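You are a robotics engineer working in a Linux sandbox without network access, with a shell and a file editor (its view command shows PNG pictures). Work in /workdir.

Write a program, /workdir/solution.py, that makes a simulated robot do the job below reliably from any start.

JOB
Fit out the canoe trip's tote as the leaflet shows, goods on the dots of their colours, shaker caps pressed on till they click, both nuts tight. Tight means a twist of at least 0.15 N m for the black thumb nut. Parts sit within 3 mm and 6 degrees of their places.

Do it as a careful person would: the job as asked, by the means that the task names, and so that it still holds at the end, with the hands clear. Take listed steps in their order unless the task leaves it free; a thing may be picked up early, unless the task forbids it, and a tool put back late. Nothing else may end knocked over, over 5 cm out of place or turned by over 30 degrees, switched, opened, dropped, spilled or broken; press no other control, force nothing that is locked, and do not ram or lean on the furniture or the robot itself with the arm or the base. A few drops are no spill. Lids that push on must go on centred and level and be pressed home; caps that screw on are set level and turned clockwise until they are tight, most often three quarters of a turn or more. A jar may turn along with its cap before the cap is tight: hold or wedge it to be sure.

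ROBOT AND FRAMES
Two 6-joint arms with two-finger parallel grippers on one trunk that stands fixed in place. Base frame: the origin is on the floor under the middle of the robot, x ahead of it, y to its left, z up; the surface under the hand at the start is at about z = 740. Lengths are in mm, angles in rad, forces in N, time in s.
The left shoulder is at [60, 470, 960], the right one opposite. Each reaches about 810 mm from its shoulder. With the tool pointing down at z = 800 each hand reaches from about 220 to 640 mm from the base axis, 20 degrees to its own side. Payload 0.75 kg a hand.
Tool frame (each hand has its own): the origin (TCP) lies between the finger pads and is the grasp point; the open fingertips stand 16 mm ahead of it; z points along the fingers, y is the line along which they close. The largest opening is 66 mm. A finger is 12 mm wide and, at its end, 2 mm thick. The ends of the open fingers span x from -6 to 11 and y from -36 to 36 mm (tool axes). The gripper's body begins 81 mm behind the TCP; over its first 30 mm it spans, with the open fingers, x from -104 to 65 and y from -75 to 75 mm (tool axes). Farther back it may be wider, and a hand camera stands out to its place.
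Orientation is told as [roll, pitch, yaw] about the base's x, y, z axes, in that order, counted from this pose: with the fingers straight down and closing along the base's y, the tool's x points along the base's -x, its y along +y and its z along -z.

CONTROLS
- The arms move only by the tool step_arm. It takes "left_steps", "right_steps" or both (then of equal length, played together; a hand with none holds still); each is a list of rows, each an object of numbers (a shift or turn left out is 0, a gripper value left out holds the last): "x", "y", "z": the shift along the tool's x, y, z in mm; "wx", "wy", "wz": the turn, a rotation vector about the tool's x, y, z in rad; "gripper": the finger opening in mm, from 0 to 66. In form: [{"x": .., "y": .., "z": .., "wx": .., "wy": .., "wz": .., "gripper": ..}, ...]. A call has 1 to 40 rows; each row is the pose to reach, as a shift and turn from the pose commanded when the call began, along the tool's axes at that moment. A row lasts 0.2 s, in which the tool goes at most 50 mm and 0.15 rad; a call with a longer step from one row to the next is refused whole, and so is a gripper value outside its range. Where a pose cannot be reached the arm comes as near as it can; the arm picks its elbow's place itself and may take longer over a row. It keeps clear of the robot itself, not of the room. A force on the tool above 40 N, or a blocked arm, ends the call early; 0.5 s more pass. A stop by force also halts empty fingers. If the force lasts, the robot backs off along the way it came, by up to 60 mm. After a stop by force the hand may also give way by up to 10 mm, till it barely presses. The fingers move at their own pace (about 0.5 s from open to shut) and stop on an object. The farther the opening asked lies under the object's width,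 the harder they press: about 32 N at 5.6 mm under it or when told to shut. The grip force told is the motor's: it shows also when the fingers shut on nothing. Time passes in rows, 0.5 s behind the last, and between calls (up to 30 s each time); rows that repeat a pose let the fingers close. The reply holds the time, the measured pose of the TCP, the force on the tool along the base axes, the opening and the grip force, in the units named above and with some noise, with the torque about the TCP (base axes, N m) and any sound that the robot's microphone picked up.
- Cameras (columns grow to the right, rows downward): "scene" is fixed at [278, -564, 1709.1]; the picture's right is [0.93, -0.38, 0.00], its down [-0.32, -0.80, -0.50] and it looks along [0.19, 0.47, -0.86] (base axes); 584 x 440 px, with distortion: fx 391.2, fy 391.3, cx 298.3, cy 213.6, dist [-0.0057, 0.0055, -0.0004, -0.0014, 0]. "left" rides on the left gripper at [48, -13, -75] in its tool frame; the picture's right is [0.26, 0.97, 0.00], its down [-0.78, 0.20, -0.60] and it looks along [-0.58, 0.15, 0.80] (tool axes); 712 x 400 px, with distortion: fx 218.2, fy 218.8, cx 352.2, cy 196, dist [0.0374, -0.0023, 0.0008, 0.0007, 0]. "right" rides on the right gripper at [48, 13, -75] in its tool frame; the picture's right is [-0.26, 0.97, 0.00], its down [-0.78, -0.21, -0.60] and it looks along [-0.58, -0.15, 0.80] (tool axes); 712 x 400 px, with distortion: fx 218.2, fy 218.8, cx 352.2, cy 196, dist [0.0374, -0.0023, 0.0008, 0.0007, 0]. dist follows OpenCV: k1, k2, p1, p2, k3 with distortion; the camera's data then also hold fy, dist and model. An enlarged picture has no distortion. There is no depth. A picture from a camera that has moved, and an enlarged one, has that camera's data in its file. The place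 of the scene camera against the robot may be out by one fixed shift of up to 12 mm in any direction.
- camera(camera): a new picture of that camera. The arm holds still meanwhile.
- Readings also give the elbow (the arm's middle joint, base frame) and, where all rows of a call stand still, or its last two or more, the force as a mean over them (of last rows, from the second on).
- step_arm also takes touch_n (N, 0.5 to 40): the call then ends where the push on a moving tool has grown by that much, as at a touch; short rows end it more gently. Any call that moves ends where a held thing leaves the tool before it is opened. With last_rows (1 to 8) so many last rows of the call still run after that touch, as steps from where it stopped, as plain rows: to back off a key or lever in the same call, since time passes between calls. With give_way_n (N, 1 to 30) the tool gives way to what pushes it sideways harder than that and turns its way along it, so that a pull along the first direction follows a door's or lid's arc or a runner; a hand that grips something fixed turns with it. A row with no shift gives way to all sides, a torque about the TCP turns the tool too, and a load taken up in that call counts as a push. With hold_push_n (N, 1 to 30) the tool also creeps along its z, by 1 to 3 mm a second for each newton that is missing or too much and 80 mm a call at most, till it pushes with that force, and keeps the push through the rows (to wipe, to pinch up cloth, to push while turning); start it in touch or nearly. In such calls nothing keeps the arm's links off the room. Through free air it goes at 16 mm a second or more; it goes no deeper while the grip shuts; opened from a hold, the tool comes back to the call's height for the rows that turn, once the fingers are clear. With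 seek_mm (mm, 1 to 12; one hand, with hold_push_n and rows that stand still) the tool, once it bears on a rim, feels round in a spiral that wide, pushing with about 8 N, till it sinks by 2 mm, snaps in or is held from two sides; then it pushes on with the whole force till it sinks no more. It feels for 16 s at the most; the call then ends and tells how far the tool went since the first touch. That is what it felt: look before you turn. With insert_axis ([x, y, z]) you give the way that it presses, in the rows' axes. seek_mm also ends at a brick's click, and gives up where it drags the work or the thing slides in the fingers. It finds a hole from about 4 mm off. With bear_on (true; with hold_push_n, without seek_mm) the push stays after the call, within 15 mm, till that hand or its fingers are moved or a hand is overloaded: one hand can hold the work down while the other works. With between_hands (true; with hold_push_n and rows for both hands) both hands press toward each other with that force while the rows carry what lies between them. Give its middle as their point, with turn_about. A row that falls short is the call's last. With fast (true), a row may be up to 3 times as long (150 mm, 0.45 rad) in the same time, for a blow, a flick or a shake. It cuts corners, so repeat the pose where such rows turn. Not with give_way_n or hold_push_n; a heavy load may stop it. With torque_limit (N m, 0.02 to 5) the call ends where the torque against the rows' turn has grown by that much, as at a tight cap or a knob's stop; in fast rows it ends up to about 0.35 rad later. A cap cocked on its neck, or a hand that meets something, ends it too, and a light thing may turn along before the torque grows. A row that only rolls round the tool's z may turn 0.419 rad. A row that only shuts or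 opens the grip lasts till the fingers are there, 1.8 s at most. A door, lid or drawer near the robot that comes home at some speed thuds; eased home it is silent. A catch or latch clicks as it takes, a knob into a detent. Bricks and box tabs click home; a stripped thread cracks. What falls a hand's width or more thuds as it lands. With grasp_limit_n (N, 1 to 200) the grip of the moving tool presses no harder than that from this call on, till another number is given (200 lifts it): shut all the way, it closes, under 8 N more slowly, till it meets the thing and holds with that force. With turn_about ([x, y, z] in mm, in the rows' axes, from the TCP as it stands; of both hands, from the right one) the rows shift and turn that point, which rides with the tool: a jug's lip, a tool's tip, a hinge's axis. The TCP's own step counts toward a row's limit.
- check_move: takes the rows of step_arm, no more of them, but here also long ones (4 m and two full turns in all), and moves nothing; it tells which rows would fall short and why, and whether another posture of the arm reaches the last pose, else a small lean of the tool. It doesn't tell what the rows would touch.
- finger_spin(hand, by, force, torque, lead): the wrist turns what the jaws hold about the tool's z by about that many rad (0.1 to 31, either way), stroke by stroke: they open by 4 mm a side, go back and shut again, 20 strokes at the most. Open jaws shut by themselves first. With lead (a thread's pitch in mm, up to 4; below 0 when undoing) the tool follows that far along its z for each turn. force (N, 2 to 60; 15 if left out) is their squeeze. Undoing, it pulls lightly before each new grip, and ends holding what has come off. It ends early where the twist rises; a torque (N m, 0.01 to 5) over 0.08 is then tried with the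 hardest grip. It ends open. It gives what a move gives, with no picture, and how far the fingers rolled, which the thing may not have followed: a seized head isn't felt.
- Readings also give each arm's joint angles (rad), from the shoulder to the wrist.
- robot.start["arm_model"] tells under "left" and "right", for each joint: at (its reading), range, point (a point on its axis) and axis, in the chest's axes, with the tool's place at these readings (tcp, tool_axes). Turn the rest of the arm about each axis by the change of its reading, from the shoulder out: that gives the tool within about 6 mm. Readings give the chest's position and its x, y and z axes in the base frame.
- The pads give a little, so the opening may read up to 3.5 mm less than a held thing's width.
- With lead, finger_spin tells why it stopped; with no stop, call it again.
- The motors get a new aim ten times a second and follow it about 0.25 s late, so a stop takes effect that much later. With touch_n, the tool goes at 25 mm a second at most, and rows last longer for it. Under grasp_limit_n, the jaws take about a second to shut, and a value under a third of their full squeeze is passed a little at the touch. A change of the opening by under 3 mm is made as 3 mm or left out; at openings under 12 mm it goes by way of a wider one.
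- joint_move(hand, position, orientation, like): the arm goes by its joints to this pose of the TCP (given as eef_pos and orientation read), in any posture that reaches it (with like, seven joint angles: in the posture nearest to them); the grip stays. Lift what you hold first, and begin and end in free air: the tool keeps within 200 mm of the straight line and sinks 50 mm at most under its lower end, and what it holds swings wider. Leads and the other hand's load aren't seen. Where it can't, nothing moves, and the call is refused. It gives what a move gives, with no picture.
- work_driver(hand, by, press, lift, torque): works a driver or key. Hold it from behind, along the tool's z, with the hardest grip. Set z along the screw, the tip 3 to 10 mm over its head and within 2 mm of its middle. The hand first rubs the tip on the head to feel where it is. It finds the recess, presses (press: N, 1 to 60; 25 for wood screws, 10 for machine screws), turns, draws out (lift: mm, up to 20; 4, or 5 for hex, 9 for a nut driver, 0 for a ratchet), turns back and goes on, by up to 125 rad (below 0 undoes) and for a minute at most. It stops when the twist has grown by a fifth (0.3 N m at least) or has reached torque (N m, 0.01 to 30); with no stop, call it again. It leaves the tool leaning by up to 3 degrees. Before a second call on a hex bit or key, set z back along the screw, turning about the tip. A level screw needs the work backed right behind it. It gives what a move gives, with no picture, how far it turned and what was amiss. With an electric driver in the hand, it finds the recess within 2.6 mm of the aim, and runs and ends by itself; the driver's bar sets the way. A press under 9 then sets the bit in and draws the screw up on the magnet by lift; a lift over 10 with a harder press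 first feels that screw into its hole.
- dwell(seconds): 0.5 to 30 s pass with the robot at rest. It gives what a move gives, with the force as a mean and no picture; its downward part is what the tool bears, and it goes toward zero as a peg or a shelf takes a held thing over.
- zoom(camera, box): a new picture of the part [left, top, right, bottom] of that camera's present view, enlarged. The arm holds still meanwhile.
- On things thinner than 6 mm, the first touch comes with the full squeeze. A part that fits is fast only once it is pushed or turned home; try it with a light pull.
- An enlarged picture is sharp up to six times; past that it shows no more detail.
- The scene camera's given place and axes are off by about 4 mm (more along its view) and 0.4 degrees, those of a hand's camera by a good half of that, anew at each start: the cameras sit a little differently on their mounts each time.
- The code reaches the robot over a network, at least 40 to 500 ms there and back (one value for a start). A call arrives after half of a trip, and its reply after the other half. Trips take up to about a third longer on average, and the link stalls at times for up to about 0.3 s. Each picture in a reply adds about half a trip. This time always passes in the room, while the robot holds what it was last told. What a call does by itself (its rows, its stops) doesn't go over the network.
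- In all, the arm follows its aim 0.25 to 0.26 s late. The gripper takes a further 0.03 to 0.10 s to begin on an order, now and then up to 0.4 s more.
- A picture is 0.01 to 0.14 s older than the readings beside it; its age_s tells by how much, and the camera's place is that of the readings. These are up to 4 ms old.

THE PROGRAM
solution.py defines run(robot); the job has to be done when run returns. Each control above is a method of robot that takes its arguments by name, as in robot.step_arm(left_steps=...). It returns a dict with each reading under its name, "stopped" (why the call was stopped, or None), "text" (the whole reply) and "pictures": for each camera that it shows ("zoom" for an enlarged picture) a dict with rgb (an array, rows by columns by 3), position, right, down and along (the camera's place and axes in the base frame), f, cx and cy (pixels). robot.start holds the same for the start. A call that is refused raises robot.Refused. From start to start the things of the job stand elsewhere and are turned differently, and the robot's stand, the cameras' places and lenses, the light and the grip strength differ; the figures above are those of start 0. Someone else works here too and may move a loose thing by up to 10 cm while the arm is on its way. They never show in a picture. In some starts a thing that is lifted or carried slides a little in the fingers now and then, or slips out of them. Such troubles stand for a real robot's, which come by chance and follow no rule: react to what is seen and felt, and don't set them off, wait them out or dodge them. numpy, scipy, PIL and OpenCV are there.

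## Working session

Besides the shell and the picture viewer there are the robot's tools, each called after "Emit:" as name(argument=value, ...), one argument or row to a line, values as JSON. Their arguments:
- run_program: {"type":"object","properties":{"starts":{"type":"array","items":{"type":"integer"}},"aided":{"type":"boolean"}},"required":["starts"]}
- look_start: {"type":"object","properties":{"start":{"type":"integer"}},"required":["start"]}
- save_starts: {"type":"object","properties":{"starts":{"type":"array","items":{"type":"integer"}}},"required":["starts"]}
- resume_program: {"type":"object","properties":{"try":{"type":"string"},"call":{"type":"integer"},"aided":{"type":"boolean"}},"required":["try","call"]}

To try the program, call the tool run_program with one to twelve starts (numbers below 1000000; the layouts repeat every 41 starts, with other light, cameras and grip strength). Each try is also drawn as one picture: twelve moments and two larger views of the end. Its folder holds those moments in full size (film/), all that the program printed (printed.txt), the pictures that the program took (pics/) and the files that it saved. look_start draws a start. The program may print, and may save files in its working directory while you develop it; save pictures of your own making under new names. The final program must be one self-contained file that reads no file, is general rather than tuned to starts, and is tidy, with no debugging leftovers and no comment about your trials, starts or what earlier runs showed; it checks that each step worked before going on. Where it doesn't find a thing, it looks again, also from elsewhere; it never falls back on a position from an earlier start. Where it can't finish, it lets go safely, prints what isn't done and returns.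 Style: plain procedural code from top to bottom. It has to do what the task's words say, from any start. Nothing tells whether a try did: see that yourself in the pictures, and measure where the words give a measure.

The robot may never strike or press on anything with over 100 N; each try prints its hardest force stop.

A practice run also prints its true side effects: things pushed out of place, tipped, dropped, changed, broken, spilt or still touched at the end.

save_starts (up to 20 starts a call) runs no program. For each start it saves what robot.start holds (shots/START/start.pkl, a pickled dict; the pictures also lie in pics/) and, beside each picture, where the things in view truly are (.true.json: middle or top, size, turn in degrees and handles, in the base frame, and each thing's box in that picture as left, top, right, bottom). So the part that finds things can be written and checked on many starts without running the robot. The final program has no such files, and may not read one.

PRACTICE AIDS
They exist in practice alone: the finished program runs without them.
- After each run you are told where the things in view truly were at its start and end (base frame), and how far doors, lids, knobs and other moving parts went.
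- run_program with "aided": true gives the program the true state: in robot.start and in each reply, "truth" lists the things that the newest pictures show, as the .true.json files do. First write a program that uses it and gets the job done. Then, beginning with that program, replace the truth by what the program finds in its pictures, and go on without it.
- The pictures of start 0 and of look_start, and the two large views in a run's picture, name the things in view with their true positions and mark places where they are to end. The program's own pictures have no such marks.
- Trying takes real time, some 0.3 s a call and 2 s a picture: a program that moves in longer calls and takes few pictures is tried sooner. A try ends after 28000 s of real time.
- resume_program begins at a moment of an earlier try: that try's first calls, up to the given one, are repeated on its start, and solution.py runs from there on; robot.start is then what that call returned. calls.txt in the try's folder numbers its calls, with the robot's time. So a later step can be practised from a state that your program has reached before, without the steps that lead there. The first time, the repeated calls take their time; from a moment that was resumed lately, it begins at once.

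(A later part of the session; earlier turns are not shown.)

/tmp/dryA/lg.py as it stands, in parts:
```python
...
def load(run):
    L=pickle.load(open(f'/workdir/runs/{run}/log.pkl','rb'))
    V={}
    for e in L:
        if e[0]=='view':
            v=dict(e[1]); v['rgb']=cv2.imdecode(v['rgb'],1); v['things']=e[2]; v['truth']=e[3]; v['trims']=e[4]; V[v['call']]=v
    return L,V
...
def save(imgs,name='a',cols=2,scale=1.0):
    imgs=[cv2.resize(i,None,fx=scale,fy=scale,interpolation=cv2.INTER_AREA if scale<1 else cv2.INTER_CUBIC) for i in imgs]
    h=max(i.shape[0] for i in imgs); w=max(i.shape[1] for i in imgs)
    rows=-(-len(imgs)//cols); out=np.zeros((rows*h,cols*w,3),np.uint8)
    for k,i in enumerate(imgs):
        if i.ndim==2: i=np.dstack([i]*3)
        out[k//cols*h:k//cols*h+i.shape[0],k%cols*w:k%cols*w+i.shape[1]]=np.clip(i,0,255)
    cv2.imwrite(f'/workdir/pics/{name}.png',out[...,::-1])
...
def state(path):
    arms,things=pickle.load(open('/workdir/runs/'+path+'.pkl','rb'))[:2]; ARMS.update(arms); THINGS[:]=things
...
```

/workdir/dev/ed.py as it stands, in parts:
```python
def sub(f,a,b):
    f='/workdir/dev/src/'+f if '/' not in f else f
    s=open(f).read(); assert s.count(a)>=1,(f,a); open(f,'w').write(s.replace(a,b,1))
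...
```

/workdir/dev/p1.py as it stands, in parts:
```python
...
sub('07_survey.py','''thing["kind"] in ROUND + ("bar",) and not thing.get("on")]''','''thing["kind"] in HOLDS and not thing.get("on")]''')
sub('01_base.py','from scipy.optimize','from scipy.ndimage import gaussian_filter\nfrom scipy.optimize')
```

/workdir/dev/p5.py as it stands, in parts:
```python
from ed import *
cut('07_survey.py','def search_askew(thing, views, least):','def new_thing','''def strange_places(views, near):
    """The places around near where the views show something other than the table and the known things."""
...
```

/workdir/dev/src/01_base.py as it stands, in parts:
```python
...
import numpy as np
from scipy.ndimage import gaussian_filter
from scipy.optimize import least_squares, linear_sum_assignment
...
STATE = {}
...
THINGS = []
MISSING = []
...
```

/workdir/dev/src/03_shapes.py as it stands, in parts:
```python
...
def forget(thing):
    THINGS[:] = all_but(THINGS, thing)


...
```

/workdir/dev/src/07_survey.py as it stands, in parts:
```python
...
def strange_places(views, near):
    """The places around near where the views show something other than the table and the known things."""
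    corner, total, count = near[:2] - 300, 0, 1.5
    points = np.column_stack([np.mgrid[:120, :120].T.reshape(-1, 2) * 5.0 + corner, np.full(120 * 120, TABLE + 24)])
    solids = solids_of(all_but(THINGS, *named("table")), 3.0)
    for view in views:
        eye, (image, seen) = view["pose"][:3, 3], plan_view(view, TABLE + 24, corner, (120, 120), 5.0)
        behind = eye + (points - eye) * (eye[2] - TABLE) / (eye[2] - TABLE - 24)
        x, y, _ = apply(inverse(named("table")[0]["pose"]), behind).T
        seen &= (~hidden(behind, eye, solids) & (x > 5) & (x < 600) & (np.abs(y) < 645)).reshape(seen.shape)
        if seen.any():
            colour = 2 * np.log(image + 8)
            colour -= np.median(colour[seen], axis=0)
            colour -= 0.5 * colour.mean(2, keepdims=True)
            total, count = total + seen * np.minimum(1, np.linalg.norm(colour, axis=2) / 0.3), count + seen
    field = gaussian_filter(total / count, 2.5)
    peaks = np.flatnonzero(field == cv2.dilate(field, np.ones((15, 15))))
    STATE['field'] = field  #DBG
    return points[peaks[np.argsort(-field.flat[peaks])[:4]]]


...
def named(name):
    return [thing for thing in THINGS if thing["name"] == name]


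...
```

```bash
cd /workdir/dev; cat src/10_arrange.py
```

```text
# ---------------------------------------------------------------- bringing the tote within reach

LOW = ("bar", "cap", "nut")


def off_tote(points, W):
    """How far the points stay from the tote at W, seen from above."""
    x, y, _ = np.abs(apply(inverse(W), points)).T
    return np.minimum(np.hypot(np.maximum(x - 139.5, 0), np.maximum(y - 73.5, 0)),
                      np.hypot(np.maximum(x - 153.5, 0), np.maximum(y - 13, 0))).min()


def in_the_way(thing, P, stops, spare=0.0):
    """Whether the thing at P would be touched by the tote on its way, or lie too near it for the hand in the end."""
    points = apply(P, skin_of(thing))
    return (any(off_tote(points, W) < 14 + spare for W in stops[1:])
            or thing["kind"] in LOW and off_tote([P[:3, 3]], stops[-1]) < 66 + spare)


def stops_to(W):
    return [between(named("tote")[0]["pose"], W, t) for t in np.linspace(0, 1, 8)]


def blockers_of(stops):
    return [thing for thing in loose_things() if in_the_way(thing, thing["pose"], stops)]


def drag_grip(stops):
    """The hand and the grip on a long wall with which the tote can be slid through the stops, or None."""
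    tote = named("tote")[0]
    solids = solids_of(all_but(THINGS, tote, *blockers_of(stops)))
    choices = [(lean, x, y, turn) for lean in np.radians(range(-30, 31, 10)) for x in (-95, -45, -20, 20, 45, 95)
               for y in (-68.5, 68.5) for turn in (0.0, math.pi)]
    for lean, x, y, turn in sorted(choices, key=lambda choice: choice[0] ** 2 + (choice[1] / 250) ** 2):
        grip = flat(x, y, turn, 0.0) @ grip_at(0, 40, lean)
        if gap(apply(grip, skin_of({"kind": "left palm"})), solids_of([dict(tote, pose=np.eye(4))])) < 8:
            continue
        for hand in HANDS:
            tools = [W @ grip for W in stops]
            tools = [shifted(tools[0], 60 * UP), *tools, shifted(tools[-1], 60 * UP)]
            path = [joints_for(hand, T, 0.08) for T in tools]
            if (all(q is not None for q in path) and np.abs(np.diff(path, axis=0)).max() < 0.8
                    and all(min(room_for(arm_parts(hand, q, 30.0)[:3], solids), off_base(hand, q)) > 8 for q in path)):
                return hand, grip
    return None


def work_cost(W, sources, limit):
    """How awkward the hardest steps would be with the tote a little beyond W; more than limit if they can't be done."""
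    tote = dict(named("tote")[0], pose=shifted(W, (6, 0, 0)))
    goods = [{"kind": kind, "pose": tote["pose"] @ pose(dot)} for (kind, *_), dot in zip(GOODS.values(), DOTS)]
    around_it = [tote] + named("leaflet")
    jobs = [("nut", flat(x, 0, 0, POST + 16)) for x in (-STUD_X, STUD_X)]
    jobs += [("short divider", flat(-np.sign(W[1, 0]) * PITCH, 0, math.pi / 2, FLOOR)),
             ("long divider", flat(0, 0, 0, FLOOR))]
    targets = [seat_site({"kind": kind}, tote, seat, around_it) for kind, seat in jobs + [("bar", flat(0, 0, 0, POST))]]
    targets += [seat_site(good, tote, pose(dot), around_it + goods)
                for good, dot in zip(goods, DOTS) if dot[1] * W[0, 1] > 0]
    total = 0.0
    for target in targets:
        plan = best_carry(sources.get(target["thing"]["kind"], target), target, limit - total)
        if plan is None:
            return limit + 1
        total += plan["cost"]
    return total


def work_place():
    """The pose for the tote that makes the job easiest, counting the trouble of getting it there."""
    now, edge_x = named("tote")[0]["pose"], named("table")[0]["pose"][0, 3]
    square = math.copysign(math.pi / 2, yaw_of(now))
    fixed = np.vstack([apply(thing["pose"], skin_of(thing))
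                       for thing in named("rack") + named("leaflet") + named("long divider")])
    sources = {name: source_of(named(name)[0]) for name in ("long divider", "short divider")}
    places = [flat(edge_x + x, y, square + turn) for x in range(95, 270, 20) for y in range(-70, 111, 20)
              for turn in np.radians((0, -12, -24, 12))]
    choices = [(0.4 * len(blockers_of(stops_to(now))), now)]
    for W in places:
        studs = apply(W, [(-STUD_X, 0, 0), (STUD_X, 0, 0)])
        if (max(min(np.linalg.norm((stud - SHOULDER[hand])[:2]) for hand in HANDS) for stud in studs) < 550
                and on_table(apply(W, skin_of({"kind": "tote"})), 15, 430)):
            stops = stops_to(W)
            if all(off_tote(fixed, stop) > 10 for stop in stops[2:]):
                choices.append((0.5 + 0.4 * len(blockers_of(stops)) + np.linalg.norm(W[:3, 3] - now[:3, 3]) / 1000, W))
    limit, best = 9.0, None
    for bother, W in sorted(choices, key=lambda choice: choice[0] + np.linalg.norm(choice[1][:2, 3] - (390, 50)) / 100):
        cost = bother + work_cost(W, sources, limit - bother) if bother < limit else limit
        if cost < limit and (W is now or drag_grip(stops_to(W))):
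            limit, best = cost, W
    if best is None:
        raise Trouble("there is no place for the tote where the hands reach all of it")
    dbg('work place', len(choices), limit, best[:2, 3], math.degrees(yaw_of(best)), best is now)  #DBG
    return best


def aside_plan(thing, stops, neighbours):
    """The best carry of a thing to a free spot out of the tote's way and far from the neighbours."""
    source, among = source_of(thing), [dict(named("tote")[0], pose=stops[-1])]
    target = seat_site(thing, among[0], flat(0, 0, z=POST), among)
    spots = [P for P in free_spots(thing) if not in_the_way(thing, P, stops, 8.0)
             and all(np.linalg.norm(P[:3, 3] - other["pose"][:3, 3]) > 250 for other in neighbours)]
    spots.sort(key=lambda P: np.linalg.norm(P[:3, 3] - thing["pose"][:3, 3])
               + 5 * min(beyond(hand, P) for hand in HANDS))
    best, limit = None, 6.0
    for number, P in enumerate(spots[:80]):
        spot = site(thing, P, None)
        plan = best_carry(source, spot, limit - 0.02 * number)
        onward = plan and (best_carry(spot, target, limit - plan["cost"]) if thing["kind"] == "bar" else {"cost": 0.0})
        if onward:
            best, limit = plan, plan["cost"] + onward["cost"] + 0.02 * number
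    if best is None:
        raise Trouble(f"there is no room to put the {thing['name']} aside")
    return best


def move_aside(thing, stops, *neighbours):
    plan = aside_plan(thing, stops, neighbours)
    dbg('aside', thing['name'], plan['hand'], plan['cost'], six(plan['grip']), six(plan['to']['pose']))  #DBG
    take(thing, plan)
    set_down(plan["hand"], plan["to"]["pose"], None)


def drag_tote(W):
    """Slide the tote over the table to W by one of its long walls."""
    tote = named("tote")[0]
    found = drag_grip(stops_to(W))
    if found is None:
        raise Trouble("no hand can slide the tote")
    hand, grip = found
    dbg('drag', hand, six(grip))  #DBG
    grasp(tote, hand, grip, 30.0, 60.0, 10.0)
    path = [posture(hand, over(hand, stop, 1.5)) for stop in stops_to(W)]
    went = sweep(hand, path, 8.0) and sweep(hand, path[-1:], 4.0) and sweep(hand, path[-1:], 4.0)
    level(tote)
    dbg('   dragged to', six(inverse(W) @ tote['pose']), ARMS[hand]['force'])  #DBG
    let_go(hand, 36.0, 60.0)
    if not went:
        raise Trouble("the tote doesn't slide")
    watch(hand, apply(tote["pose"], DOTS), 0 * UP)
    view = snap(hand, corners_of(tote))
    which, places = find_dots(view, tote["pose"][:3, 3], 50, yaw_of(tote["pose"]) + np.radians(range(-24, 25, 4)))
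    if len(which) >= 4:
        tote["pose"] = laid_on(DOTS[which], places)
    fit_standing([view], tote)
    dbg('   is at', six(inverse(W) @ tote['pose']))  #DBG


def arrange():
    """Bring the tote to where the hands reach all of it, and move aside what is in its way."""
    tote, W = named("tote")[0], work_place()
    for _ in range(10):
        goal = tote["pose"] if off_by(tote, W, [(-STUD_X, 0, 0), (STUD_X, 0, 0)])[0] < 10 else W
        blockers = blockers_of(stops_to(goal))
        hemmed = next((thing for thing in blockers if not can_take(thing)), None)
        if hemmed:
            side = apply(inverse(tote["pose"]), hemmed["pose"][:3, 3])[1]
            goal = tote["pose"] @ pose((0, -math.copysign(20, side), 0))
            blockers = [thing for thing in blockers_of(stops_to(goal)) if off_tote(corners_of(thing), goal) < 6]
        if blockers:
            move_aside(blockers[0], stops_to(goal))
        elif goal is tote["pose"]:
            return
        else:
            drag_tote(goal)


# ---------------------------------------------------------------- bringing loose things within reach

def tip_grip(thing, hand):
    """The grip with the very fingertips that comes least short of a far thing's middle, and by how much."""
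    place = source_of(thing)
    for short in range(10):
        for lean in np.radians(range(50, 70)):
            grip = pose((-short, 0, HOLDS[thing["kind"]][1][-1]), pointing_down(0.0, lean)) @ pose((-3, 0, -16))
            q = joints_for(hand, thing["pose"] @ grip)
            if q is not None and room_at(place, hand, q) > 4.5:
                return grip, short
    raise Trouble(f"no hand can reach the {thing['name']}")


def draw_nearer(thing):
    """Pinch a thing at the end of the arm's reach, and draw it in just over the table."""
    hand, place = nearest_hand(thing["pose"]), source_of(thing)
    out = outward(hand, thing["pose"])
    thing["pose"] = flat(*thing["pose"][:2, 3], out)
    stands = [joints_for(hand, thing["pose"] @ grip_at(-back, HOLDS[thing["kind"]][3] + 25, 1.05))
              for back in range(0, 60, 5)]
    if all(q is None for q in stands):
        raise Trouble(f"no hand can reach the {thing['name']}")
    travel(hand, next(q for q in stands if q is not None))
    fit_standing([snap(hand, corners_of(thing), 15)], thing, 4.0)
    grip, short = tip_grip(thing, hand)
    dbg('tip grip', short, six(grip), thing['pose'][:3, 3])  #DBG
    grasp(thing, hand, grip, OPEN, place["rise"], math.sqrt(HOLDS[thing["kind"]][2] ** 2 - 4 * short ** 2))
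    P = thing["pose"]
    thing["home"] = (P, None)
    for _ in range(9):
        nearer = shifted(P, -5 * heading(out))
        if (gap(apply(nearer, skin_of(thing)), place["finger solids"]) > 6
                and all(joints_for(hand, over(hand, nearer, height), -0.06) is not None for height in (-2, 6))):
            P = nearer
    lift(hand, 6)
    sweep(hand, [posture(hand, over(hand, P, 6))], 5.0)
    lower(hand, P, -2, 3.0)
    leave(hand, P, None)


def look_closely(thing):
    """Look at a thing that has fallen from near, to tell its top from its foot and whether it is askew."""
    hand, middle = nearest_hand(thing["pose"]), middle_of(thing)
    park(OTHER[hand])
    points = apply(middle, 1.3 * (skin_of(thing)[::7] - HOLDS[thing["kind"]][3] / 2 * UP)) + 3 * UP
    watch(hand, points, middle[:3, 1] if "divider" in thing["kind"] else UP, 200.0)
    views = [snap(hand, corners_of(thing), 40)]
    if thing["name"] in GOODS and lies(thing):
        forget(thing)
        thing["pose"] = either_way(thing, thing["pose"], views)[1]
        THINGS.append(thing)
        return
    tries = []
    for thing["pose"] in [thing["pose"]] + [upside_down(thing)] * (thing["kind"] != "bar"):
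        share, count = fit_askew(views, thing, 2.0)
        tries.append(((share - 0.3) * count, thing["pose"]))
        dbg('    closely', thing['name'], share, count, six(thing['pose']))  #DBG
    thing["pose"] = max(tries, key=lambda entry: entry[0])[1]
    thing["askew"] = "divider" in thing["kind"] or tilt_of(thing["pose"]) > 0.06 or thing["pose"][2, 3] > TABLE + 4


def pick_up(thing):
    """Lift a thing that lies askew, in whatever grip a hand can get on it; returns that hand."""
    for _ in range(4):
        plan = pick_plan(thing)
        if plan:
            hand, grip, opening, width = plan
            dbg('pick up', thing['name'], hand, six(grip), width, six(thing['pose'] @ grip))  #DBG
            grasp(thing, hand, grip, opening, APPROACH, width)
            lift(hand, 60)
            return hand
        make_way(thing)
    raise Trouble(f"no hand gets at the {thing['name']}")


def set_right():
    """Stand up again what has fallen over; a divider goes from where it lies right to its place."""
    for thing in loose_things():
        if thing.get("askew"):
            look_closely(thing)
        if thing.get("askew") and "divider" not in thing["kind"]:
            put_back(pick_up(thing))


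def make_way(thing):
    """Where no hand can carry a thing: lay the bar elsewhere, move a neighbour aside, or draw the thing nearer."""
    stops = stops_to(named("tote")[0]["pose"])
    if can_take(thing):
        if thing["kind"] != "bar":
            raise Trouble(f"no hand can bring the {thing['name']} to its place")
        return move_aside(thing, stops)
    for other in all_but(loose_things(), thing):
        near = np.linalg.norm(other["pose"][:3, 3] - thing["pose"][:3, 3]) < 250
        if near and not other.get("askew") and can_take(other) and can_take(thing, other):
            return move_aside(other, stops, thing)
    if thing["kind"] not in ROUND or thing.get("on") or thing.get("askew"):
        raise Trouble(f"no hand can reach the {thing['name']}")
    draw_nearer(thing)


def fetch(thing, base, seat):
    """Bring the thing into a hand that can take it to its seat; returns that hand and the seat as turned for it."""
    if thing.get("askew"):
        hand, P, _ = bring_round(pick_up(thing), [seat_site(thing, base, seat)])
        return hand, inverse(base["pose"]) @ P
    for _ in range(7):
        target = seat_site(thing, base, seat)
        plan = next_carry(thing, target)
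        if plan is None:
            make_way(thing)
            continue
        dbg('plan', thing['name'], plan['hand'], plan['cost'], 180 - math.degrees(tilt_of(plan['grip'])), plan['onto'] is not target, plan['to']['pose'][:3, 3])  #DBG
        turned = inverse(base["pose"]) @ plan["to"]["pose"]
        take(thing, plan)
        if plan["onto"] is target:
            return plan["hand"], turned
        set_down(plan["hand"], plan["to"]["pose"], plan["onto"]["base"])
    raise Trouble(f"the {thing['name']} doesn't get to its place")
```

```bash
cd /workdir/dev; cat src/11_steps.py; cat ulib.py u61.py u53.py q49.py
```

```text
# ---------------------------------------------------------------- the steps of the leaflet

STROKE = 2.3


def slot_in(thing, seat, half, mouths):
    """Lower a divider or the bar into its guides, which begin at the heights mouths, while the other hand watches."""
    tote, (*_, width, top, high) = named("tote")[0], HOLDS[thing["kind"]]
    hand, seat = fetch(thing, tote, seat)
    P, ends = tote["pose"] @ seat, [(-half, 0, 0), (half, 0, 0)]
    turns = (0.3, -0.3, 0.0) if thing["kind"] == "long divider" else (0.0,)
    turn = next((turn for turn in turns
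                 if joints_for(hand, over(hand, P @ pose(axes=rot_z(turn)), high), -0.05) is not None), 0.0)
    travel(hand, posture(hand, over(hand, P @ pose(axes=rot_z(turn)), high)))
    marks = apply(P, [(x, 0, z) for x in np.linspace(-half - 10, half + 10, 5) for z in (mouths[-1] + 3, high + top)])
    watch(OTHER[hand], marks, P[:3, 1])

    def look():
        check_held([snap(hand, np.vstack([around(tote["pose"] @ seat, 70, 60), around(tote["pose"], 70, 60),
                                          corners_of(thing)])),
                    snap(OTHER[hand], marks, 25)], hand, tote)
        dbg('    at', off_by(thing, tote["pose"] @ seat, ends))  #DBG
        return tote["pose"] @ seat

    def slides_home():
        height = mouths[-1] - 7
        while height > 0 and off_by(thing, look(), ends)[1] < height + 4.5:
            height = height - 13 if height > 16 else -3
            lower(hand, tote["pose"] @ seat, height, 2.0)
        if height < 0 and off_by(thing, tote["pose"] @ seat)[1] > 2:
            press(hand, apply(tool(hand), (0, 0, 10)), [10])
        return height < 0 and max(off_by(thing, look(), ends)) < 2.5

    if turn:
        glide(hand, over(hand, look(), high))
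    for _ in range(6):
        glide(hand, over(hand, look(), high))
        if all(enter(hand, tote["pose"] @ seat, mouth, ends) for mouth in mouths) and slides_home():
            let_go(hand, width + 8, 40)
            thing.update(on=tote, pose=tote["pose"] @ seat)
            return
        lift(hand, high - off_by(thing, tote["pose"] @ seat)[1])
    raise Trouble(f"the {thing['name']} doesn't go in")


def put_long_divider():
    slot_in(named("long divider")[0], flat(0, 0, z=FLOOR), 133.8, [WALL - FLOOR])


def put_short_divider(number):
    """The short dividers go in from the right to the left."""
    x = (number - 1) * PITCH * np.sign(named("tote")[0]["pose"][1, 0])
    waiting = [thing for thing in named("short divider") if thing["on"] is not named("tote")[0]]
    divider = max(waiting, key=lambda thing: (can_take(thing), not thing["on"]))
    slot_in(divider, flat(x, 0, math.pi / 2, FLOOR), 67.9, [60.0, WALL - FLOOR])


def dot_of(good):
    return pose(DOTS[list(GOODS).index(good["name"])])


def sits_on_dot(hand, good, within):
    """Look at a thing in the tote, from elsewhere if it doesn't show well; returns whether it stands on its dot."""
    tote = named("tote")[0]
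    open_wide(hand)
    for attempt in range(2):
        if attempt or np.linalg.norm(tool(hand)[:3, 3] - good["pose"][:3, 3]) > 220:
            watch(hand, around(good["pose"], 25, 90) + 50 * UP, UP, 220.0 - 30 * attempt)
        views = [snap(hand, around(good["pose"], 60, 110))]
        fit_standing(views, tote)
        if fit_rider(views, good) >= 0.4:
            dbg('  on dot', good['name'], off_by(good, tote['pose'] @ dot_of(good))[0])  #DBG
            return off_by(good, tote["pose"] @ dot_of(good))[0] < within
    good["on"] = None
    raise Trouble(f"the {good['name']} doesn't show in the tote")


def put_good(name):
    """Stand one of the goods on its dot, and set it right as long as the picture shows it off."""
    tote, good = named("tote")[0], named(name)[0]
    for within in (1.5, 1.6, 1.9, 2.1):
        hand, seat = fetch(good, tote, dot_of(good))
        travel(hand, posture(hand, over(hand, tote["pose"] @ seat, 72)))
        check_held([snap(hand, np.vstack([around(tote["pose"] @ seat, 60, 60), corners_of(good)]))], hand, tote)
        P = tote["pose"] @ seat
        glide(hand, over(hand, P, 68))
        glide(hand, over(hand, P, 15), 10.0)
        stand(hand, P, 1.1)
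        leave(hand, P, tote)
        if sits_on_dot(hand, good, within):
            return
    raise Trouble(f"the {name} doesn't stay on its dot")


def put_cap(name):
    """Set the nearest cap on a shaker and press it till it snaps."""
    tote, shaker = named("tote")[0], named(name)[0]
    if shaker["kind"] == "capped shaker":
        return put_good(name)
    cap = min(named("cap"), key=lambda cap: np.linalg.norm(cap["pose"][:2, 3] - (250, 0)))
    hand, seat = fetch(cap, shaker, pose((0, 0, 76)))
    travel(hand, posture(hand, over(hand, shaker["pose"] @ seat, 35)))
    for _ in range(4):
        views = [snap(hand, np.vstack([around(shaker["pose"] @ seat, 60, 10), corners_of(cap)]))]
        check_held(views, hand, tote)
        fit_rider(views, shaker)
        P = shaker["pose"] @ seat
        glide(hand, over(hand, P, 23))
        hover(hand, P, 10, [(0, 0, 0)], 0.6)
        if lower(hand, P, -1, 3.0) < 5 and press(hand, cap["pose"][:3, 3], (14, 18, 22, 26, 30)):
            break
        glide(hand, over(hand, P, 35))
    else:
        raise Trouble(f"the cap doesn't snap onto the {name}")
    forget(cap)
    shaker.update({"kind": "capped shaker", "in hand": cap["in hand"] @ pose(-75 * UP), "home": (shaker["pose"], tote)})
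    ARMS[hand]["held"] = shaker
    P = pose(apply(tote["pose"], dot_of(shaker)[:3, 3]), P[:3, :3])
    stand(hand, P, 1.1)
    leave(hand, P, tote)
    if not sits_on_dot(hand, shaker, 1.6):
        put_good(name)


def check_goods():
    """Before the bar shuts them in, look at all goods once more and set right any that has left its dot."""
    for good in sorted((named(name)[0] for name in GOODS), key=lambda good: good["pose"][1, 3]):
        hand = nearest_hand(good["pose"])
        park(OTHER[hand])
        if not good["on"] or not sits_on_dot(hand, good, 2.1):
            put_good(good["name"])


def put_bar():
    slot_in(named("bar")[0], flat(0, 0, z=POST), STUD_X, [STUD - POST])


def twist(hand):
    """The torque with which the hand turns clockwise, friction included."""
    return -ARMS[hand]["torque"] @ tool(hand)[:3, 2]


def tighten(hand, idle):
    """Turn on in small steps, far enough for the pads to bite on the nut's facets; returns the highest twist."""
    twists = [0.0]
    while len(twists) < 15 and twists[-1] < 0.28 and SIDE[hand] * ARMS[hand]["aim"][5] > -2.85:
        roll(hand, 0.05, 0.03)
        twists.append(twist(hand) - idle)
    dbg('    twists', np.array(twists[1:]), idle)  #DBG
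    return max(twists)


def stroke(hand):
    """How far the wrist may still turn clockwise in this stroke."""
    return STROKE + SIDE[hand] * ARMS[hand]["aim"][5]


def turn_nut(hand, idles):
    """Turn the nut in the fingers through a stroke with the wrist alone; returns whether it got tight."""
    while stroke(hand) > 0.1:
        went = roll(hand, min(stroke(hand), 1.7), 0.15, torque_limit=0.1)
        dbg('    turned', stroke(hand), went, twist(hand), apply(tool(hand), (0, 0, 10)) - STATE['P'][:3, 3], ARMS[hand]['width'])  #DBG
        if ARMS[hand]["width"] < 22:
            return False
        if went and twist(hand) < np.median(idles) + 0.08:
            idles.append(twist(hand))
        else:
            highest = tighten(hand, np.median(idles))
            if highest > 0.13:
                return highest > 0.21
    return False


def stud_seat(side):
    """The seat of the nut on the left (1) or right (-1) stud."""
    return flat(side * STUD_X * np.sign(named("tote")[0]["pose"][1, 0]), 0, z=POST + 16)


def start_nut(side):
    """Set a nut on a stud and give it a first turn, so that the thread holds it."""
    tote = named("tote")[0]
    nut = max((nut for nut in named("nut") if "side" not in nut), key=lambda nut: side * nut["pose"][1, 3])
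    hand, seat = fetch(nut, tote, stud_seat(side))
    seat = seat @ pose(axes=rot_z(STROKE - SIDE[hand] * posture(hand, over(hand, tote["pose"] @ seat, 30))[5]))
    for _ in range(4):
        T = over(hand, tote["pose"] @ seat, 30)
        aside = joints_for(hand, T @ pose((-28, 0, 0)))
        travel(hand, posture(hand, T) if aside is None else aside)
        check_held([snap(hand, np.vstack([around(tote["pose"] @ seat, 45, 10), corners_of(nut)]))], hand, tote)
        P = tote["pose"] @ seat
        glide(hand, over(hand, P, 25))
        hover(hand, P, 11, [(0, 0, 0)], 0.5)
        lower(hand, P, 2.5, 3.0)
        roll(hand, stroke(hand), 0.15)
        shows = fit_held([snap(hand, np.vstack([around(P, 45, 10), corners_of(nut)]))], hand, tote) >= 0.4
        aside, height = off_by(nut, tote["pose"] @ seat)
        dbg('  started', aside, height)  #DBG
        if shows and aside < 1.8 and height < 7.5:
            let_go(hand, 40, 30)
            nut.update(on=tote, side=side, pose=tote["pose"] @ seat @ pose(height * UP))
            return
        roll(hand, stroke(hand) - 2 * STROKE, 0.3)
        lift(hand, 20)
    raise Trouble("the nut doesn't start on its stud")


def nut_height(hand, nut, seat):
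    """Look at a nut on its stud; returns how high it stands over its seat."""
    tote = named("tote")[0]
    open_wide(hand)
    views = [snap(hand, around(tote["pose"] @ seat, 45, 22))]
    fit_standing(views, tote)
    nut["pose"] = tote["pose"] @ seat @ pose(off_by(nut, tote["pose"] @ seat)[1] * UP)
    share = overall(fit(views, [nut], [loose(nut, (0.5, 0.5, 2.5))]))
    dbg('  nut height', share, apply(inverse(tote["pose"] @ seat), nut["pose"][:3, 3]))  #DBG
    if share < 0.35:
        raise Trouble("the nut doesn't show on its stud")
    return off_by(nut, tote["pose"] @ seat)[1]


def tighten_nut(side):
    """Run a nut down stroke by stroke; the fingers stay over the bar, and go up while the wrist turns back."""
    tote, seat = named("tote")[0], stud_seat(side)
    nut = next(nut for nut in named("nut") if nut.get("side") == side)
    hand = nearest_hand(nut["pose"])
    travel(hand, posture(hand, pose(apply(tote["pose"] @ seat, 50 * UP), pointing_down(outward(hand, nut["pose"])))))
    idles, tight = [0.07], 0
    for _ in range(14):
        roll(hand, stroke(hand) - STROKE - 2.75, 0.4)
        height = nut_height(hand, nut, seat)
        place = apply(tote["pose"] @ seat, (22.5 + 0.7 * height) * UP)
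        STATE['P'] = tote["pose"] @ seat  #DBG
        settle(hand, pose(place, pointing_down(yaw_of(tool(hand)) + math.pi)), [(0, 0, 10)], 1.0)
        close_on(hand, 27.3)
        tight = tight + 1 if turn_nut(hand, idles) else 0
        let_go(hand, OPEN, 25)
        if tight >= 2 and nut_height(hand, nut, seat) < 2.5:
            return
    raise Trouble("the nut doesn't get tight")


# ---------------------------------------------------------------- the job

def steps():
    """The steps in the leaflet's order, as (what it is for, function, arguments)."""
    inner_first = sorted(GOODS, key=lambda name: (-GOODS[name][2], abs(GOODS[name][1])))
    return ([("the tote's place", arrange, ()), ("the long divider", put_long_divider, ())]
            + [(f"short divider {number + 1}", put_short_divider, (number,)) for number in range(3)]
            + [(f"the {name}", put_good, (name,)) for name in inner_first]
            + [(f"the {name}'s cap", put_cap, (name,)) for name in inner_first[4:]]
            + [("the check of the goods", check_goods, ()), ("the bar", put_bar, ())]
            + [(f"{doing} the {name} nut", step, (SIDE[name],))
               for doing, step in (("starting", start_nut), ("tightening", tighten_nut)) for name in HANDS[::-1]])


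def carry_out(step, arguments):
    """Do a step; after a mishap, look where everything is, stand up what has fallen over, and do it again."""
    for attempt in range(6):
        try:
            if attempt:
                free_hands()
                find_again()
                set_right()
            return step(*arguments)
        except (Trouble, STATE["robot"].Refused) as trouble:
            print(f"Mishap: {trouble}.")
            dbg('TROUBLE', trouble, [f.name for f in traceback.extract_tb(trouble.__traceback__)]); keep(f'trouble{STATE["calls"] - 1}')  #DBG
    raise Trouble("a step keeps failing")


def run(robot):
    wake(robot)
    to_do = steps()
    try:
        find_tote_and_calibrate()
        find_all()
        while to_do:
            keep(f'k{len(steps()) - len(to_do)}')  #DBG
            carry_out(*to_do[0][1:])
            to_do.pop(0)
    except Exception as trouble:
        dbg(traceback.format_exc()[-900:])  #DBG
        print(f"Stopped: {trouble}. Not done: " + ", ".join(name for name, *_ in to_do) + ".")
    try:
        free_hands()
    except Exception as trouble:
        dbg(traceback.format_exc()[-900:])  #DBG
        print(f"The hands aren't drawn back: {trouble}.")


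def restore(robot, path):
    wake(robot)
    arms, things = pickle.load(open(path, 'rb'))[:2]
    for h in HANDS:
        for k in ('trim', 'stand', 'bias', 'looks', 'held'): ARMS[h][k] = arms[h][k]
    THINGS[:] = things
    STATE['calls'] = -1
    note(robot.start)
    for h in HANDS:
        restart(h)
        if np.abs(arms[h]['q'] - ARMS[h]['q']).max() < 0.01: ARMS[h].update(aim=arms[h]['aim'], slack=arms[h]['slack'])
        else: dbg('state differs', h)


def keep(name):
    pickle.dump((ARMS, THINGS, STATE['calls']), open(name + '.pkl', 'wb')); dbg('KEEP', name)


def test(robot, path, fn):
    restore(robot, path)
    try: fn()
    except Exception: dbg(traceback.format_exc()[-900:])
    finally: pickle.dump(LOG, open('log.pkl', 'wb'))


def go_on(first, last=99):
    for k, (name, step, arguments) in enumerate(steps()):
        if first <= k <= last:
            keep(f'k{k}'); carry_out(step, arguments)
    keep('end')
    free_hands()


whole_run = run
def run(robot):
    try: whole_run(robot)
    except Exception: dbg(traceback.format_exc()[-900:]); print('CRASH')
    finally: pickle.dump(LOG, open('log.pkl', 'wb'))


def drop(thing, rng, elsewhere=False):
    src = source_of(thing)
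    plan = best_carry(src, src, 2.5)
    if plan is None: return dbg('no drop', thing['name'])
    take(thing, plan)
    hand = plan['hand']
    q = raised(hand, ARMS[hand]['q'], max(10.0, TABLE + rng.uniform(80, 150) - thing['pose'][2, 3]))
    if elsewhere:
        spots = [P for P in free_spots(thing) if on_table(apply(P, skin_of(thing)), 60, 430)]
        spots.sort(key=lambda P: -gap(apply(P, skin_of(thing) * (1, 14, 1)), solids_of(all_but(THINGS, thing, *named('table')))) + rng.random())
        for P in spots:
            st = stances(site(thing, shifted(P, 25 * UP) @ pose(axes=rot_x(0.3)), None), hand, inverse(thing['in hand']))
            if st: travel(hand, min(st, key=lambda s: s['cost'])['q']); q = ARMS[hand]['q']; break
    sweep(hand, [q], 25.0)
    if not elsewhere: sweep(hand, [ARMS[hand]['q'] + rng.normal(size=6) * (0, 0, 0, 0.12, 0.12, 0.07)], 25.0)
    set_fingers(hand, OPEN)
    dbg('DROP', thing['name'], six(thing['pose']))
    ARMS[hand]['held'] = None
    thing['askew'] = True
    lift(hand, 40)


def forced(step, *arguments):
    first = [1]
    def once():
        if first: first.pop(); raise Trouble('forced')
        step(*arguments)
    carry_out(once, ())


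def run(robot):
    wake(robot)
    rng = np.random.default_rng(int(abs(robot.start['left_eef_pos'][0]) * 10))
    try:
        find_tote_and_calibrate(); find_all(); carry_out(arrange, ())
        n = rng.integers(3)
        for name, step, a in steps()[1:1 + n]: carry_out(step, a)
        first = named('long divider')[0] if n < 1 else next(t for t in named('short divider') if t['on']['kind'] == 'rack')
        good = min((named(n)[0] for n in GOODS), key=lambda t: np.linalg.norm(t['pose'][:2, 3] - (400, -300)))
        near = lambda ts: sorted(ts, key=lambda t: np.linalg.norm(t['pose'][:2, 3] - (400, -300)))
        for t in [good] + near(named('cap'))[:2] + named('nut')[:1]: drop(t, rng)
        drop(first, rng, rng.random() < 0.5)
        keep('dropped')
        forced(steps()[1 + n][1], *steps()[1 + n][2])
        keep('end'); free_hands()
    except Exception: dbg(traceback.format_exc()[-900:])
    finally: pickle.dump(LOG, open('log.pkl', 'wb'))

def go():
    first = [True]
    def step():
        if first: first.clear(); raise Trouble('test')
    carry_out(step, ())
    go_on(7, 7)
def run(robot): test(robot, '/workdir/runs/049_start53/trouble49.pkl', go)
from lg import *
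import time
ims=[]
for run,lo,hi,name,truth,pick in [('055_start129',233,277,'chili shaker',(359,-119,786),0),('055_start133',213,258,'match tin',(519,-251,764),0),('055_start133',213,258,'cap',(321,-137,764),(328,-152))]:
    L,V=load(run); vs=[V[c] for c in V if lo<c<=hi][:20]; state(run+'/dropped')
    t=min(named(name),key=lambda t:np.linalg.norm(t['pose'][:2,3]-pick)); forget(t)
    later=V[[c for c in V if c>hi][0]]['things']; THINGS[:]=[dict(x) for x in later if x['name']!=name or name=='cap']
    MISSING[:]=[t]; t0=time.time(); print(strange_places(vs,t['pose'][:3,3])[:,:2].round().tolist()); ims.append(STATE['field'].T[::-1,::-1]*255)
    search_askew(t,vs,0.5); print(name,truth,round(time.time()-t0))
save(ims,'a',3,2)
```

```bash
cd /workdir/dev; cat lg.py q45.py q48.py; cp -r src src_1227c; ./build.sh ulib.py; time python3 q49.py; tail -9 dbg.txt | cut -c1-220
```

```text
"""offline helpers for logs"""
import sys,pickle,os,numpy as np,cv2
sys.path.insert(0,'/workdir')
import solution as S
from solution import *
S.dbg=lambda *a: print(*[np.round(v,2).tolist() if isinstance(v,(np.ndarray,float,np.floating)) else v for v in a])
def load(run):
    L=pickle.load(open(f'/workdir/runs/{run}/log.pkl','rb'))
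    V={}
    for e in L:
        if e[0]=='view':
            v=dict(e[1]); v['rgb']=cv2.imdecode(v['rgb'],1); v['things']=e[2]; v['truth']=e[3]; v['trims']=e[4]; V[v['call']]=v
    return L,V
def use(v):
    for h in HANDS: ARMS[h]={'trim':v['trims'][h],'stand':true_stand(h,v['trims'][h])}
    THINGS[:]=v['things']
def save(imgs,name='a',cols=2,scale=1.0):
    imgs=[cv2.resize(i,None,fx=scale,fy=scale,interpolation=cv2.INTER_AREA if scale<1 else cv2.INTER_CUBIC) for i in imgs]
    h=max(i.shape[0] for i in imgs); w=max(i.shape[1] for i in imgs)
    rows=-(-len(imgs)//cols); out=np.zeros((rows*h,cols*w,3),np.uint8)
    for k,i in enumerate(imgs):
        if i.ndim==2: i=np.dstack([i]*3)
        out[k//cols*h:k//cols*h+i.shape[0],k%cols*w:k%cols*w+i.shape[1]]=np.clip(i,0,255)
    cv2.imwrite(f'/workdir/pics/{name}.png',out[...,::-1])
def lifted(v): return (np.sqrt(v['rgb']/255.)*255).astype(np.uint8)
def overlay(v,things,others=None,lift=False,col=(255,0,255)):
    im=lifted(v) if lift else v['rgb'].copy()
    for t in things:
        _,px,_=outline(v,t,things if others is None else others)
        for p in px: cv2.circle(im,(int(round(p[0]*8)),int(round(p[1]*8))),5,col,-1,cv2.LINE_AA,3)
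    cv2.putText(im,str(v['call']),(5,20),0,0.6,(255,255,0),2)
    return im
def rect(v,T,o,a,b,ra,rb,k=4,step=10,lift=True,label=''):
    """image on the plane o + s*a + t*b (frame T); s to the right, t upward"""
    s,t=np.meshgrid(np.arange(ra[0],ra[1],1/k),np.arange(rb[1],rb[0],-1/k))
    P=np.array(o,float)+s[...,None]*np.array(a,float)+t[...,None]*np.array(b,float)
    im=cv2.remap(lifted(v) if lift else v['rgb'],project(v,apply(T,P)).astype(np.float32),None,cv2.INTER_CUBIC)
    ov=im.copy()
    for x in range(int(np.ceil(ra[0]/step))*step,int(ra[1]),step):
        c=int(round((x-ra[0])*k)); cv2.line(ov,(c,0),(c,im.shape[0]),(0,255,255) if x else (255,0,0),1)
    for y in range(int(np.ceil(rb[0]/step))*step,int(rb[1]),step):
        r=int(round((rb[1]-y)*k)); cv2.line(ov,(0,r),(im.shape[1],r),(0,255,255) if y else (255,0,0),1)
    im=cv2.addWeighted(im,0.7,ov,0.3,0)
    every=step*(1 if step*k>=36 else 2)
    for x in range(int(np.ceil(ra[0]/every))*every,int(ra[1]),every): cv2.putText(im,str(x),(int((x-ra[0])*k)-8,12),0,0.35,(255,255,255),1)
    for y in range(int(np.ceil(rb[0]/every))*every,int(rb[1]),every): cv2.putText(im,str(y),(1,int((rb[1]-y)*k)+4),0,0.35,(255,255,255),1)
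    cv2.putText(im,str(v['call'])+label,(30,30),0,0.5,(255,255,0),1)
    return im
def survey_of(run):
    L,V=load(run); vs=[V[c] for c in [e for e in L if e[0]=='survey'][0][1]]; use(vs[-1]); return L,vs
def truth_of(s):
    import json,glob
    d={}
    for f in glob.glob(f'/workdir/shots/{s}/pics/*.true.json'):
        e=json.load(open(f)); e=e if isinstance(e,list) else e.get('things',e)
        for t in e: d[(t['name'],tuple(t['centre']))]=t
    return list(d.values())
def mosaic(vs,z=740,cell=2.5):
    corner=(150,-750); size=(int(800/cell),int(1500/cell))
    st=[]
    for v in vs:
        im,seen=plan_view(v,z,corner,size,cell); im[~seen]=np.nan; st.append(im)
    st=np.array(st); m=np.nan_to_num(np.nanmedian(st,0)); n=(~np.isnan(st[...,0])).sum(0)
    return m.transpose(1,0,2)[::-1,::-1].copy(),n.T[::-1,::-1]
def jac(hand,q):
    T=forward(hand,q); J=[]
    for j in range(6):
        U=forward(hand,q+1e-5*np.eye(6)[j]); J.append(np.r_[(U[:3,3]-T[:3,3])/1e3,turn_of(pose(axes=U[:3,:3]@T[:3,:3].T))]/1e-5)
    return np.array(J).T
def enter(v):
    """state as it was at a view"""
    use(v); th=[dict(t) for t in v['things']]; THINGS[:]=th
    for t in th:
        if t.get('on') is not None: t['on']=named(t['on']['name'])[0]
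    for h in HANDS: ARMS[h].update(held=None,width=66.,q=parking(h))
    ARMS[v['hand']].update(q=v['q'],width=v['width'])
def held_of(v):
    return min((t for t in THINGS if 'in hand' in t),key=lambda t:np.linalg.norm((v['tool']@t['in hand'])[:3,3]-t['pose'][:3,3]))
def state(path):
    arms,things=pickle.load(open('/workdir/runs/'+path+'.pkl','rb'))[:2]; ARMS.update(arms); THINGS[:]=things
def plot(extra=(),name='a'):
    im=np.full((750,1400,3),255,np.uint8); px=lambda p:(int(700-p[1]),int(900-p[0]))
    for t in [{'kind':'base','pose':np.eye(4)}]+THINGS+list(extra):
        for c in SHAPES[t['kind']]['corners']:
            h=cv2.convexHull(np.array([px(p) for p in apply(t['pose'],c)])); cv2.polylines(im,[h],True,t.get('col',(0,0,0)),1)
        if 'name' in t: cv2.putText(im,t['name'][:6],px(t['pose'][:3,3]),0,0.4,(0,0,255),1)
    for h in HANDS: cv2.circle(im,px(SHOULDER[h]),585,(0,160,0),1)
    save([im],name,1,0.7)
from q43 import case
from lg import *
import time
for run in sys.argv[1:] or ['053_start24','054_start83','054_start89','054_start92','054_start94']:
    t,vs,truth=case(run); t0=time.time(); t['on']=None
    if run[2]=='4':
        miss=pickle.load(open(f'/workdir/runs/{run}/dropped.pkl','rb'))[3]
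        for b in miss:
            if b['kind']=='bar': MISSING[:]=[b]; search_askew(b,vs,0.69); print('   bar',six(b['pose']).round(1),[e['centre'] for v in vs for e in v['truth'] if 'bar' in e['name']][:1])
    MISSING[:]=[t]; search_askew(t,vs,0.69); print(run,truth,t['pose'][:3,2].round(2),round(time.time()-t0),len(MISSING))
from lg import *
def near(run,c,lo,hi,n=2,half=90):
    L,V=load(run); c=np.array(c,float); vs=[V[k] for k in V if lo<k<=hi]
    ok=sorted([v for v in vs if in_frame(v,project(v,c[None]),30).all() and not covered(v,c[None]).any()],key=lambda v:np.linalg.norm(v['pose'][:3,3]-c)); ims=[]
    for v in ok[:n]:
        p=project(v,c); h=half*v['f']/np.linalg.norm(v['pose'][:3,3]-c)
        im=cv2.warpAffine(lifted(v),np.array([[130/h,0,130-p[0]*130/h],[0,130/h,130-p[1]*130/h]]),(260,260),flags=cv2.INTER_CUBIC); cv2.putText(im,run[-3:]+' '+str(v['call']),(2,12),0,0.4,(255,0,0),1); ims.append(im)
    return ims
if __name__=='__main__':
    save(near('055_start129',(359,-119,786),233,277,3)+near('055_start129',(520,239,756),233,277,2,160)+near('055_start133',(321,-137,764),213,258,2,60)+near('055_start133',(519,-251,764),213,258,2)+near('055_start129',(413,560,745),602,605,1,30),'a',5)
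2806 ../solution.py
[[370.0, -136.0], [545.0, -306.0], [665.0, -326.0], [610.0, -461.0]]
    askew chili shaker [(0.8, [361.0, -123.0, 785.0], 39), (0.62, [362.0, -130.0, 779.0], 142), (0.55, [363.0, -129.0, 776.0], 138)]
    askew chili shaker [(0.83, [361.0, -123.0, 785.0], 38), (0.8, [360.0, -124.0, 785.0], 40), (0.79, [361.0, -123.0, 785.0], 38)]
    askew chili shaker [(0.82, [361.0, -123.0, 785.0], 38), (0.81, [360.0, -124.0, 786.0], 40), (0.81, [360.0, -124.0, 785.0], 40)]
chili shaker (359, -119, 786) 42
[[336.0, -216.0], [756.0, -526.0], [521.0, -251.0], [451.0, -71.0]]
    askew match tin [(0.64, [520.0, -254.0, 760.0], 91), (0.56, [516.0, -257.0, 767.0], 97), (0.47, [520.0, -255.0, 760.0], 87)]
    askew match tin [(0.64, [520.0, -254.0, 760.0], 91), (0.63, [520.0, -255.0, 761.0], 92), (0.48, [519.0, -255.0, 760.0], 87)]
    askew match tin [(0.64, [520.0, -254.0, 760.0], 91), (0.64, [520.0, -254.0, 760.0], 91), (0.47, [519.0, -255.0, 760.0], 87)]
match tin (519, -251, 764) 43
[[488.0, -262.0], [603.0, -452.0], [583.0, -372.0], [573.0, -172.0]]
    askew cap [(0.43, [496.0, -262.0, 764.0], 64), (0.41, [504.0, -260.0, 759.0], 116), (0.33, [499.0, -264.0, 757.0], 104)]
    askew cap [(0.42, [505.0, -259.0, 758.0], 115), (0.35, [496.0, -262.0, 765.0], 63), (0.32, [505.0, -242.0, 765.0], 86)]
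    askew cap [(0.42, [496.0, -262.0, 765.0], 64), (0.4, [505.0, -259.0, 758.0], 115), (0.33, [499.0, -264.0, 757.0], 104)]
cap (321, -137, 764) 26
real	1m53.250s
user	3m39.709s
sys	0m1.086s
tail: cannot open 'dbg.txt' for reading: No such file or directory
```

```bash
cd /workdir/dev; cat > p6.py <<'E'
from ed import *
sub('01_base.py','from scipy.ndimage import gaussian_filter','from scipy.ndimage import gaussian_filter, median_filter')
sub('07_survey.py','''            colour -= np.median(colour[seen], axis=0)
''','''            colour = seen[..., None] * (colour - np.median(colour[seen], axis=0))
            colour -= cv2.resize(median_filter(colour[1::3, 1::3], (9, 9, 1)), (120, 120))
''')
E
python3 p6.py; ./build.sh ulib.py
cat > q50.py <<'E'
from lg import *
import time
ims=[]
for run,lo,hi,name,truth,pick in [('055_start129',233,277,'chili shaker',(359,-119,786),0),('055_start133',213,258,'match tin',(519,-251,764),0),('055_start133',213,258,'cap',(321,-137,764),(328,-152))]:
    L,V=load(run); vs=[V[c] for c in V if lo<c<=hi][:20]; state(run+'/dropped')
    t=min(named(name),key=lambda t:np.linalg.norm(t['pose'][:2,3]-pick)); forget(t)
    later=V[[c for c in V if c>hi][0]]['things']; THINGS[:]=[dict(x) for x in later if x['name']!=name or name=='cap']
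    MISSING[:]=[t]; t0=time.time(); print(truth,t['pose'][:3,3].round(),strange_places(vs,t['pose'][:3,3])[:,:2].round().tolist(),time.time()-t0); ims.append(STATE['field'].T[::-1,::-1]*400)
save(ims,'a',3,2.5)
E
python3 q50.py
```

```text
2807 ../solution.py
(359, -119, 786) [ 370. -161.  845.] [[370.0, -136.0], [545.0, -306.0], [390.0, -461.0], [610.0, -461.0]] 0.8811337947845459
(519, -251, 764) [ 491. -321.  870.] [[521.0, -251.0], [761.0, -311.0], [241.0, -111.0], [321.0, -151.0]] 0.7261271476745605
(321, -137, 764) [ 328. -152.  844.] [[488.0, -257.0], [573.0, -172.0], [323.0, -147.0], [243.0, -107.0]] 0.7623410224914551
```

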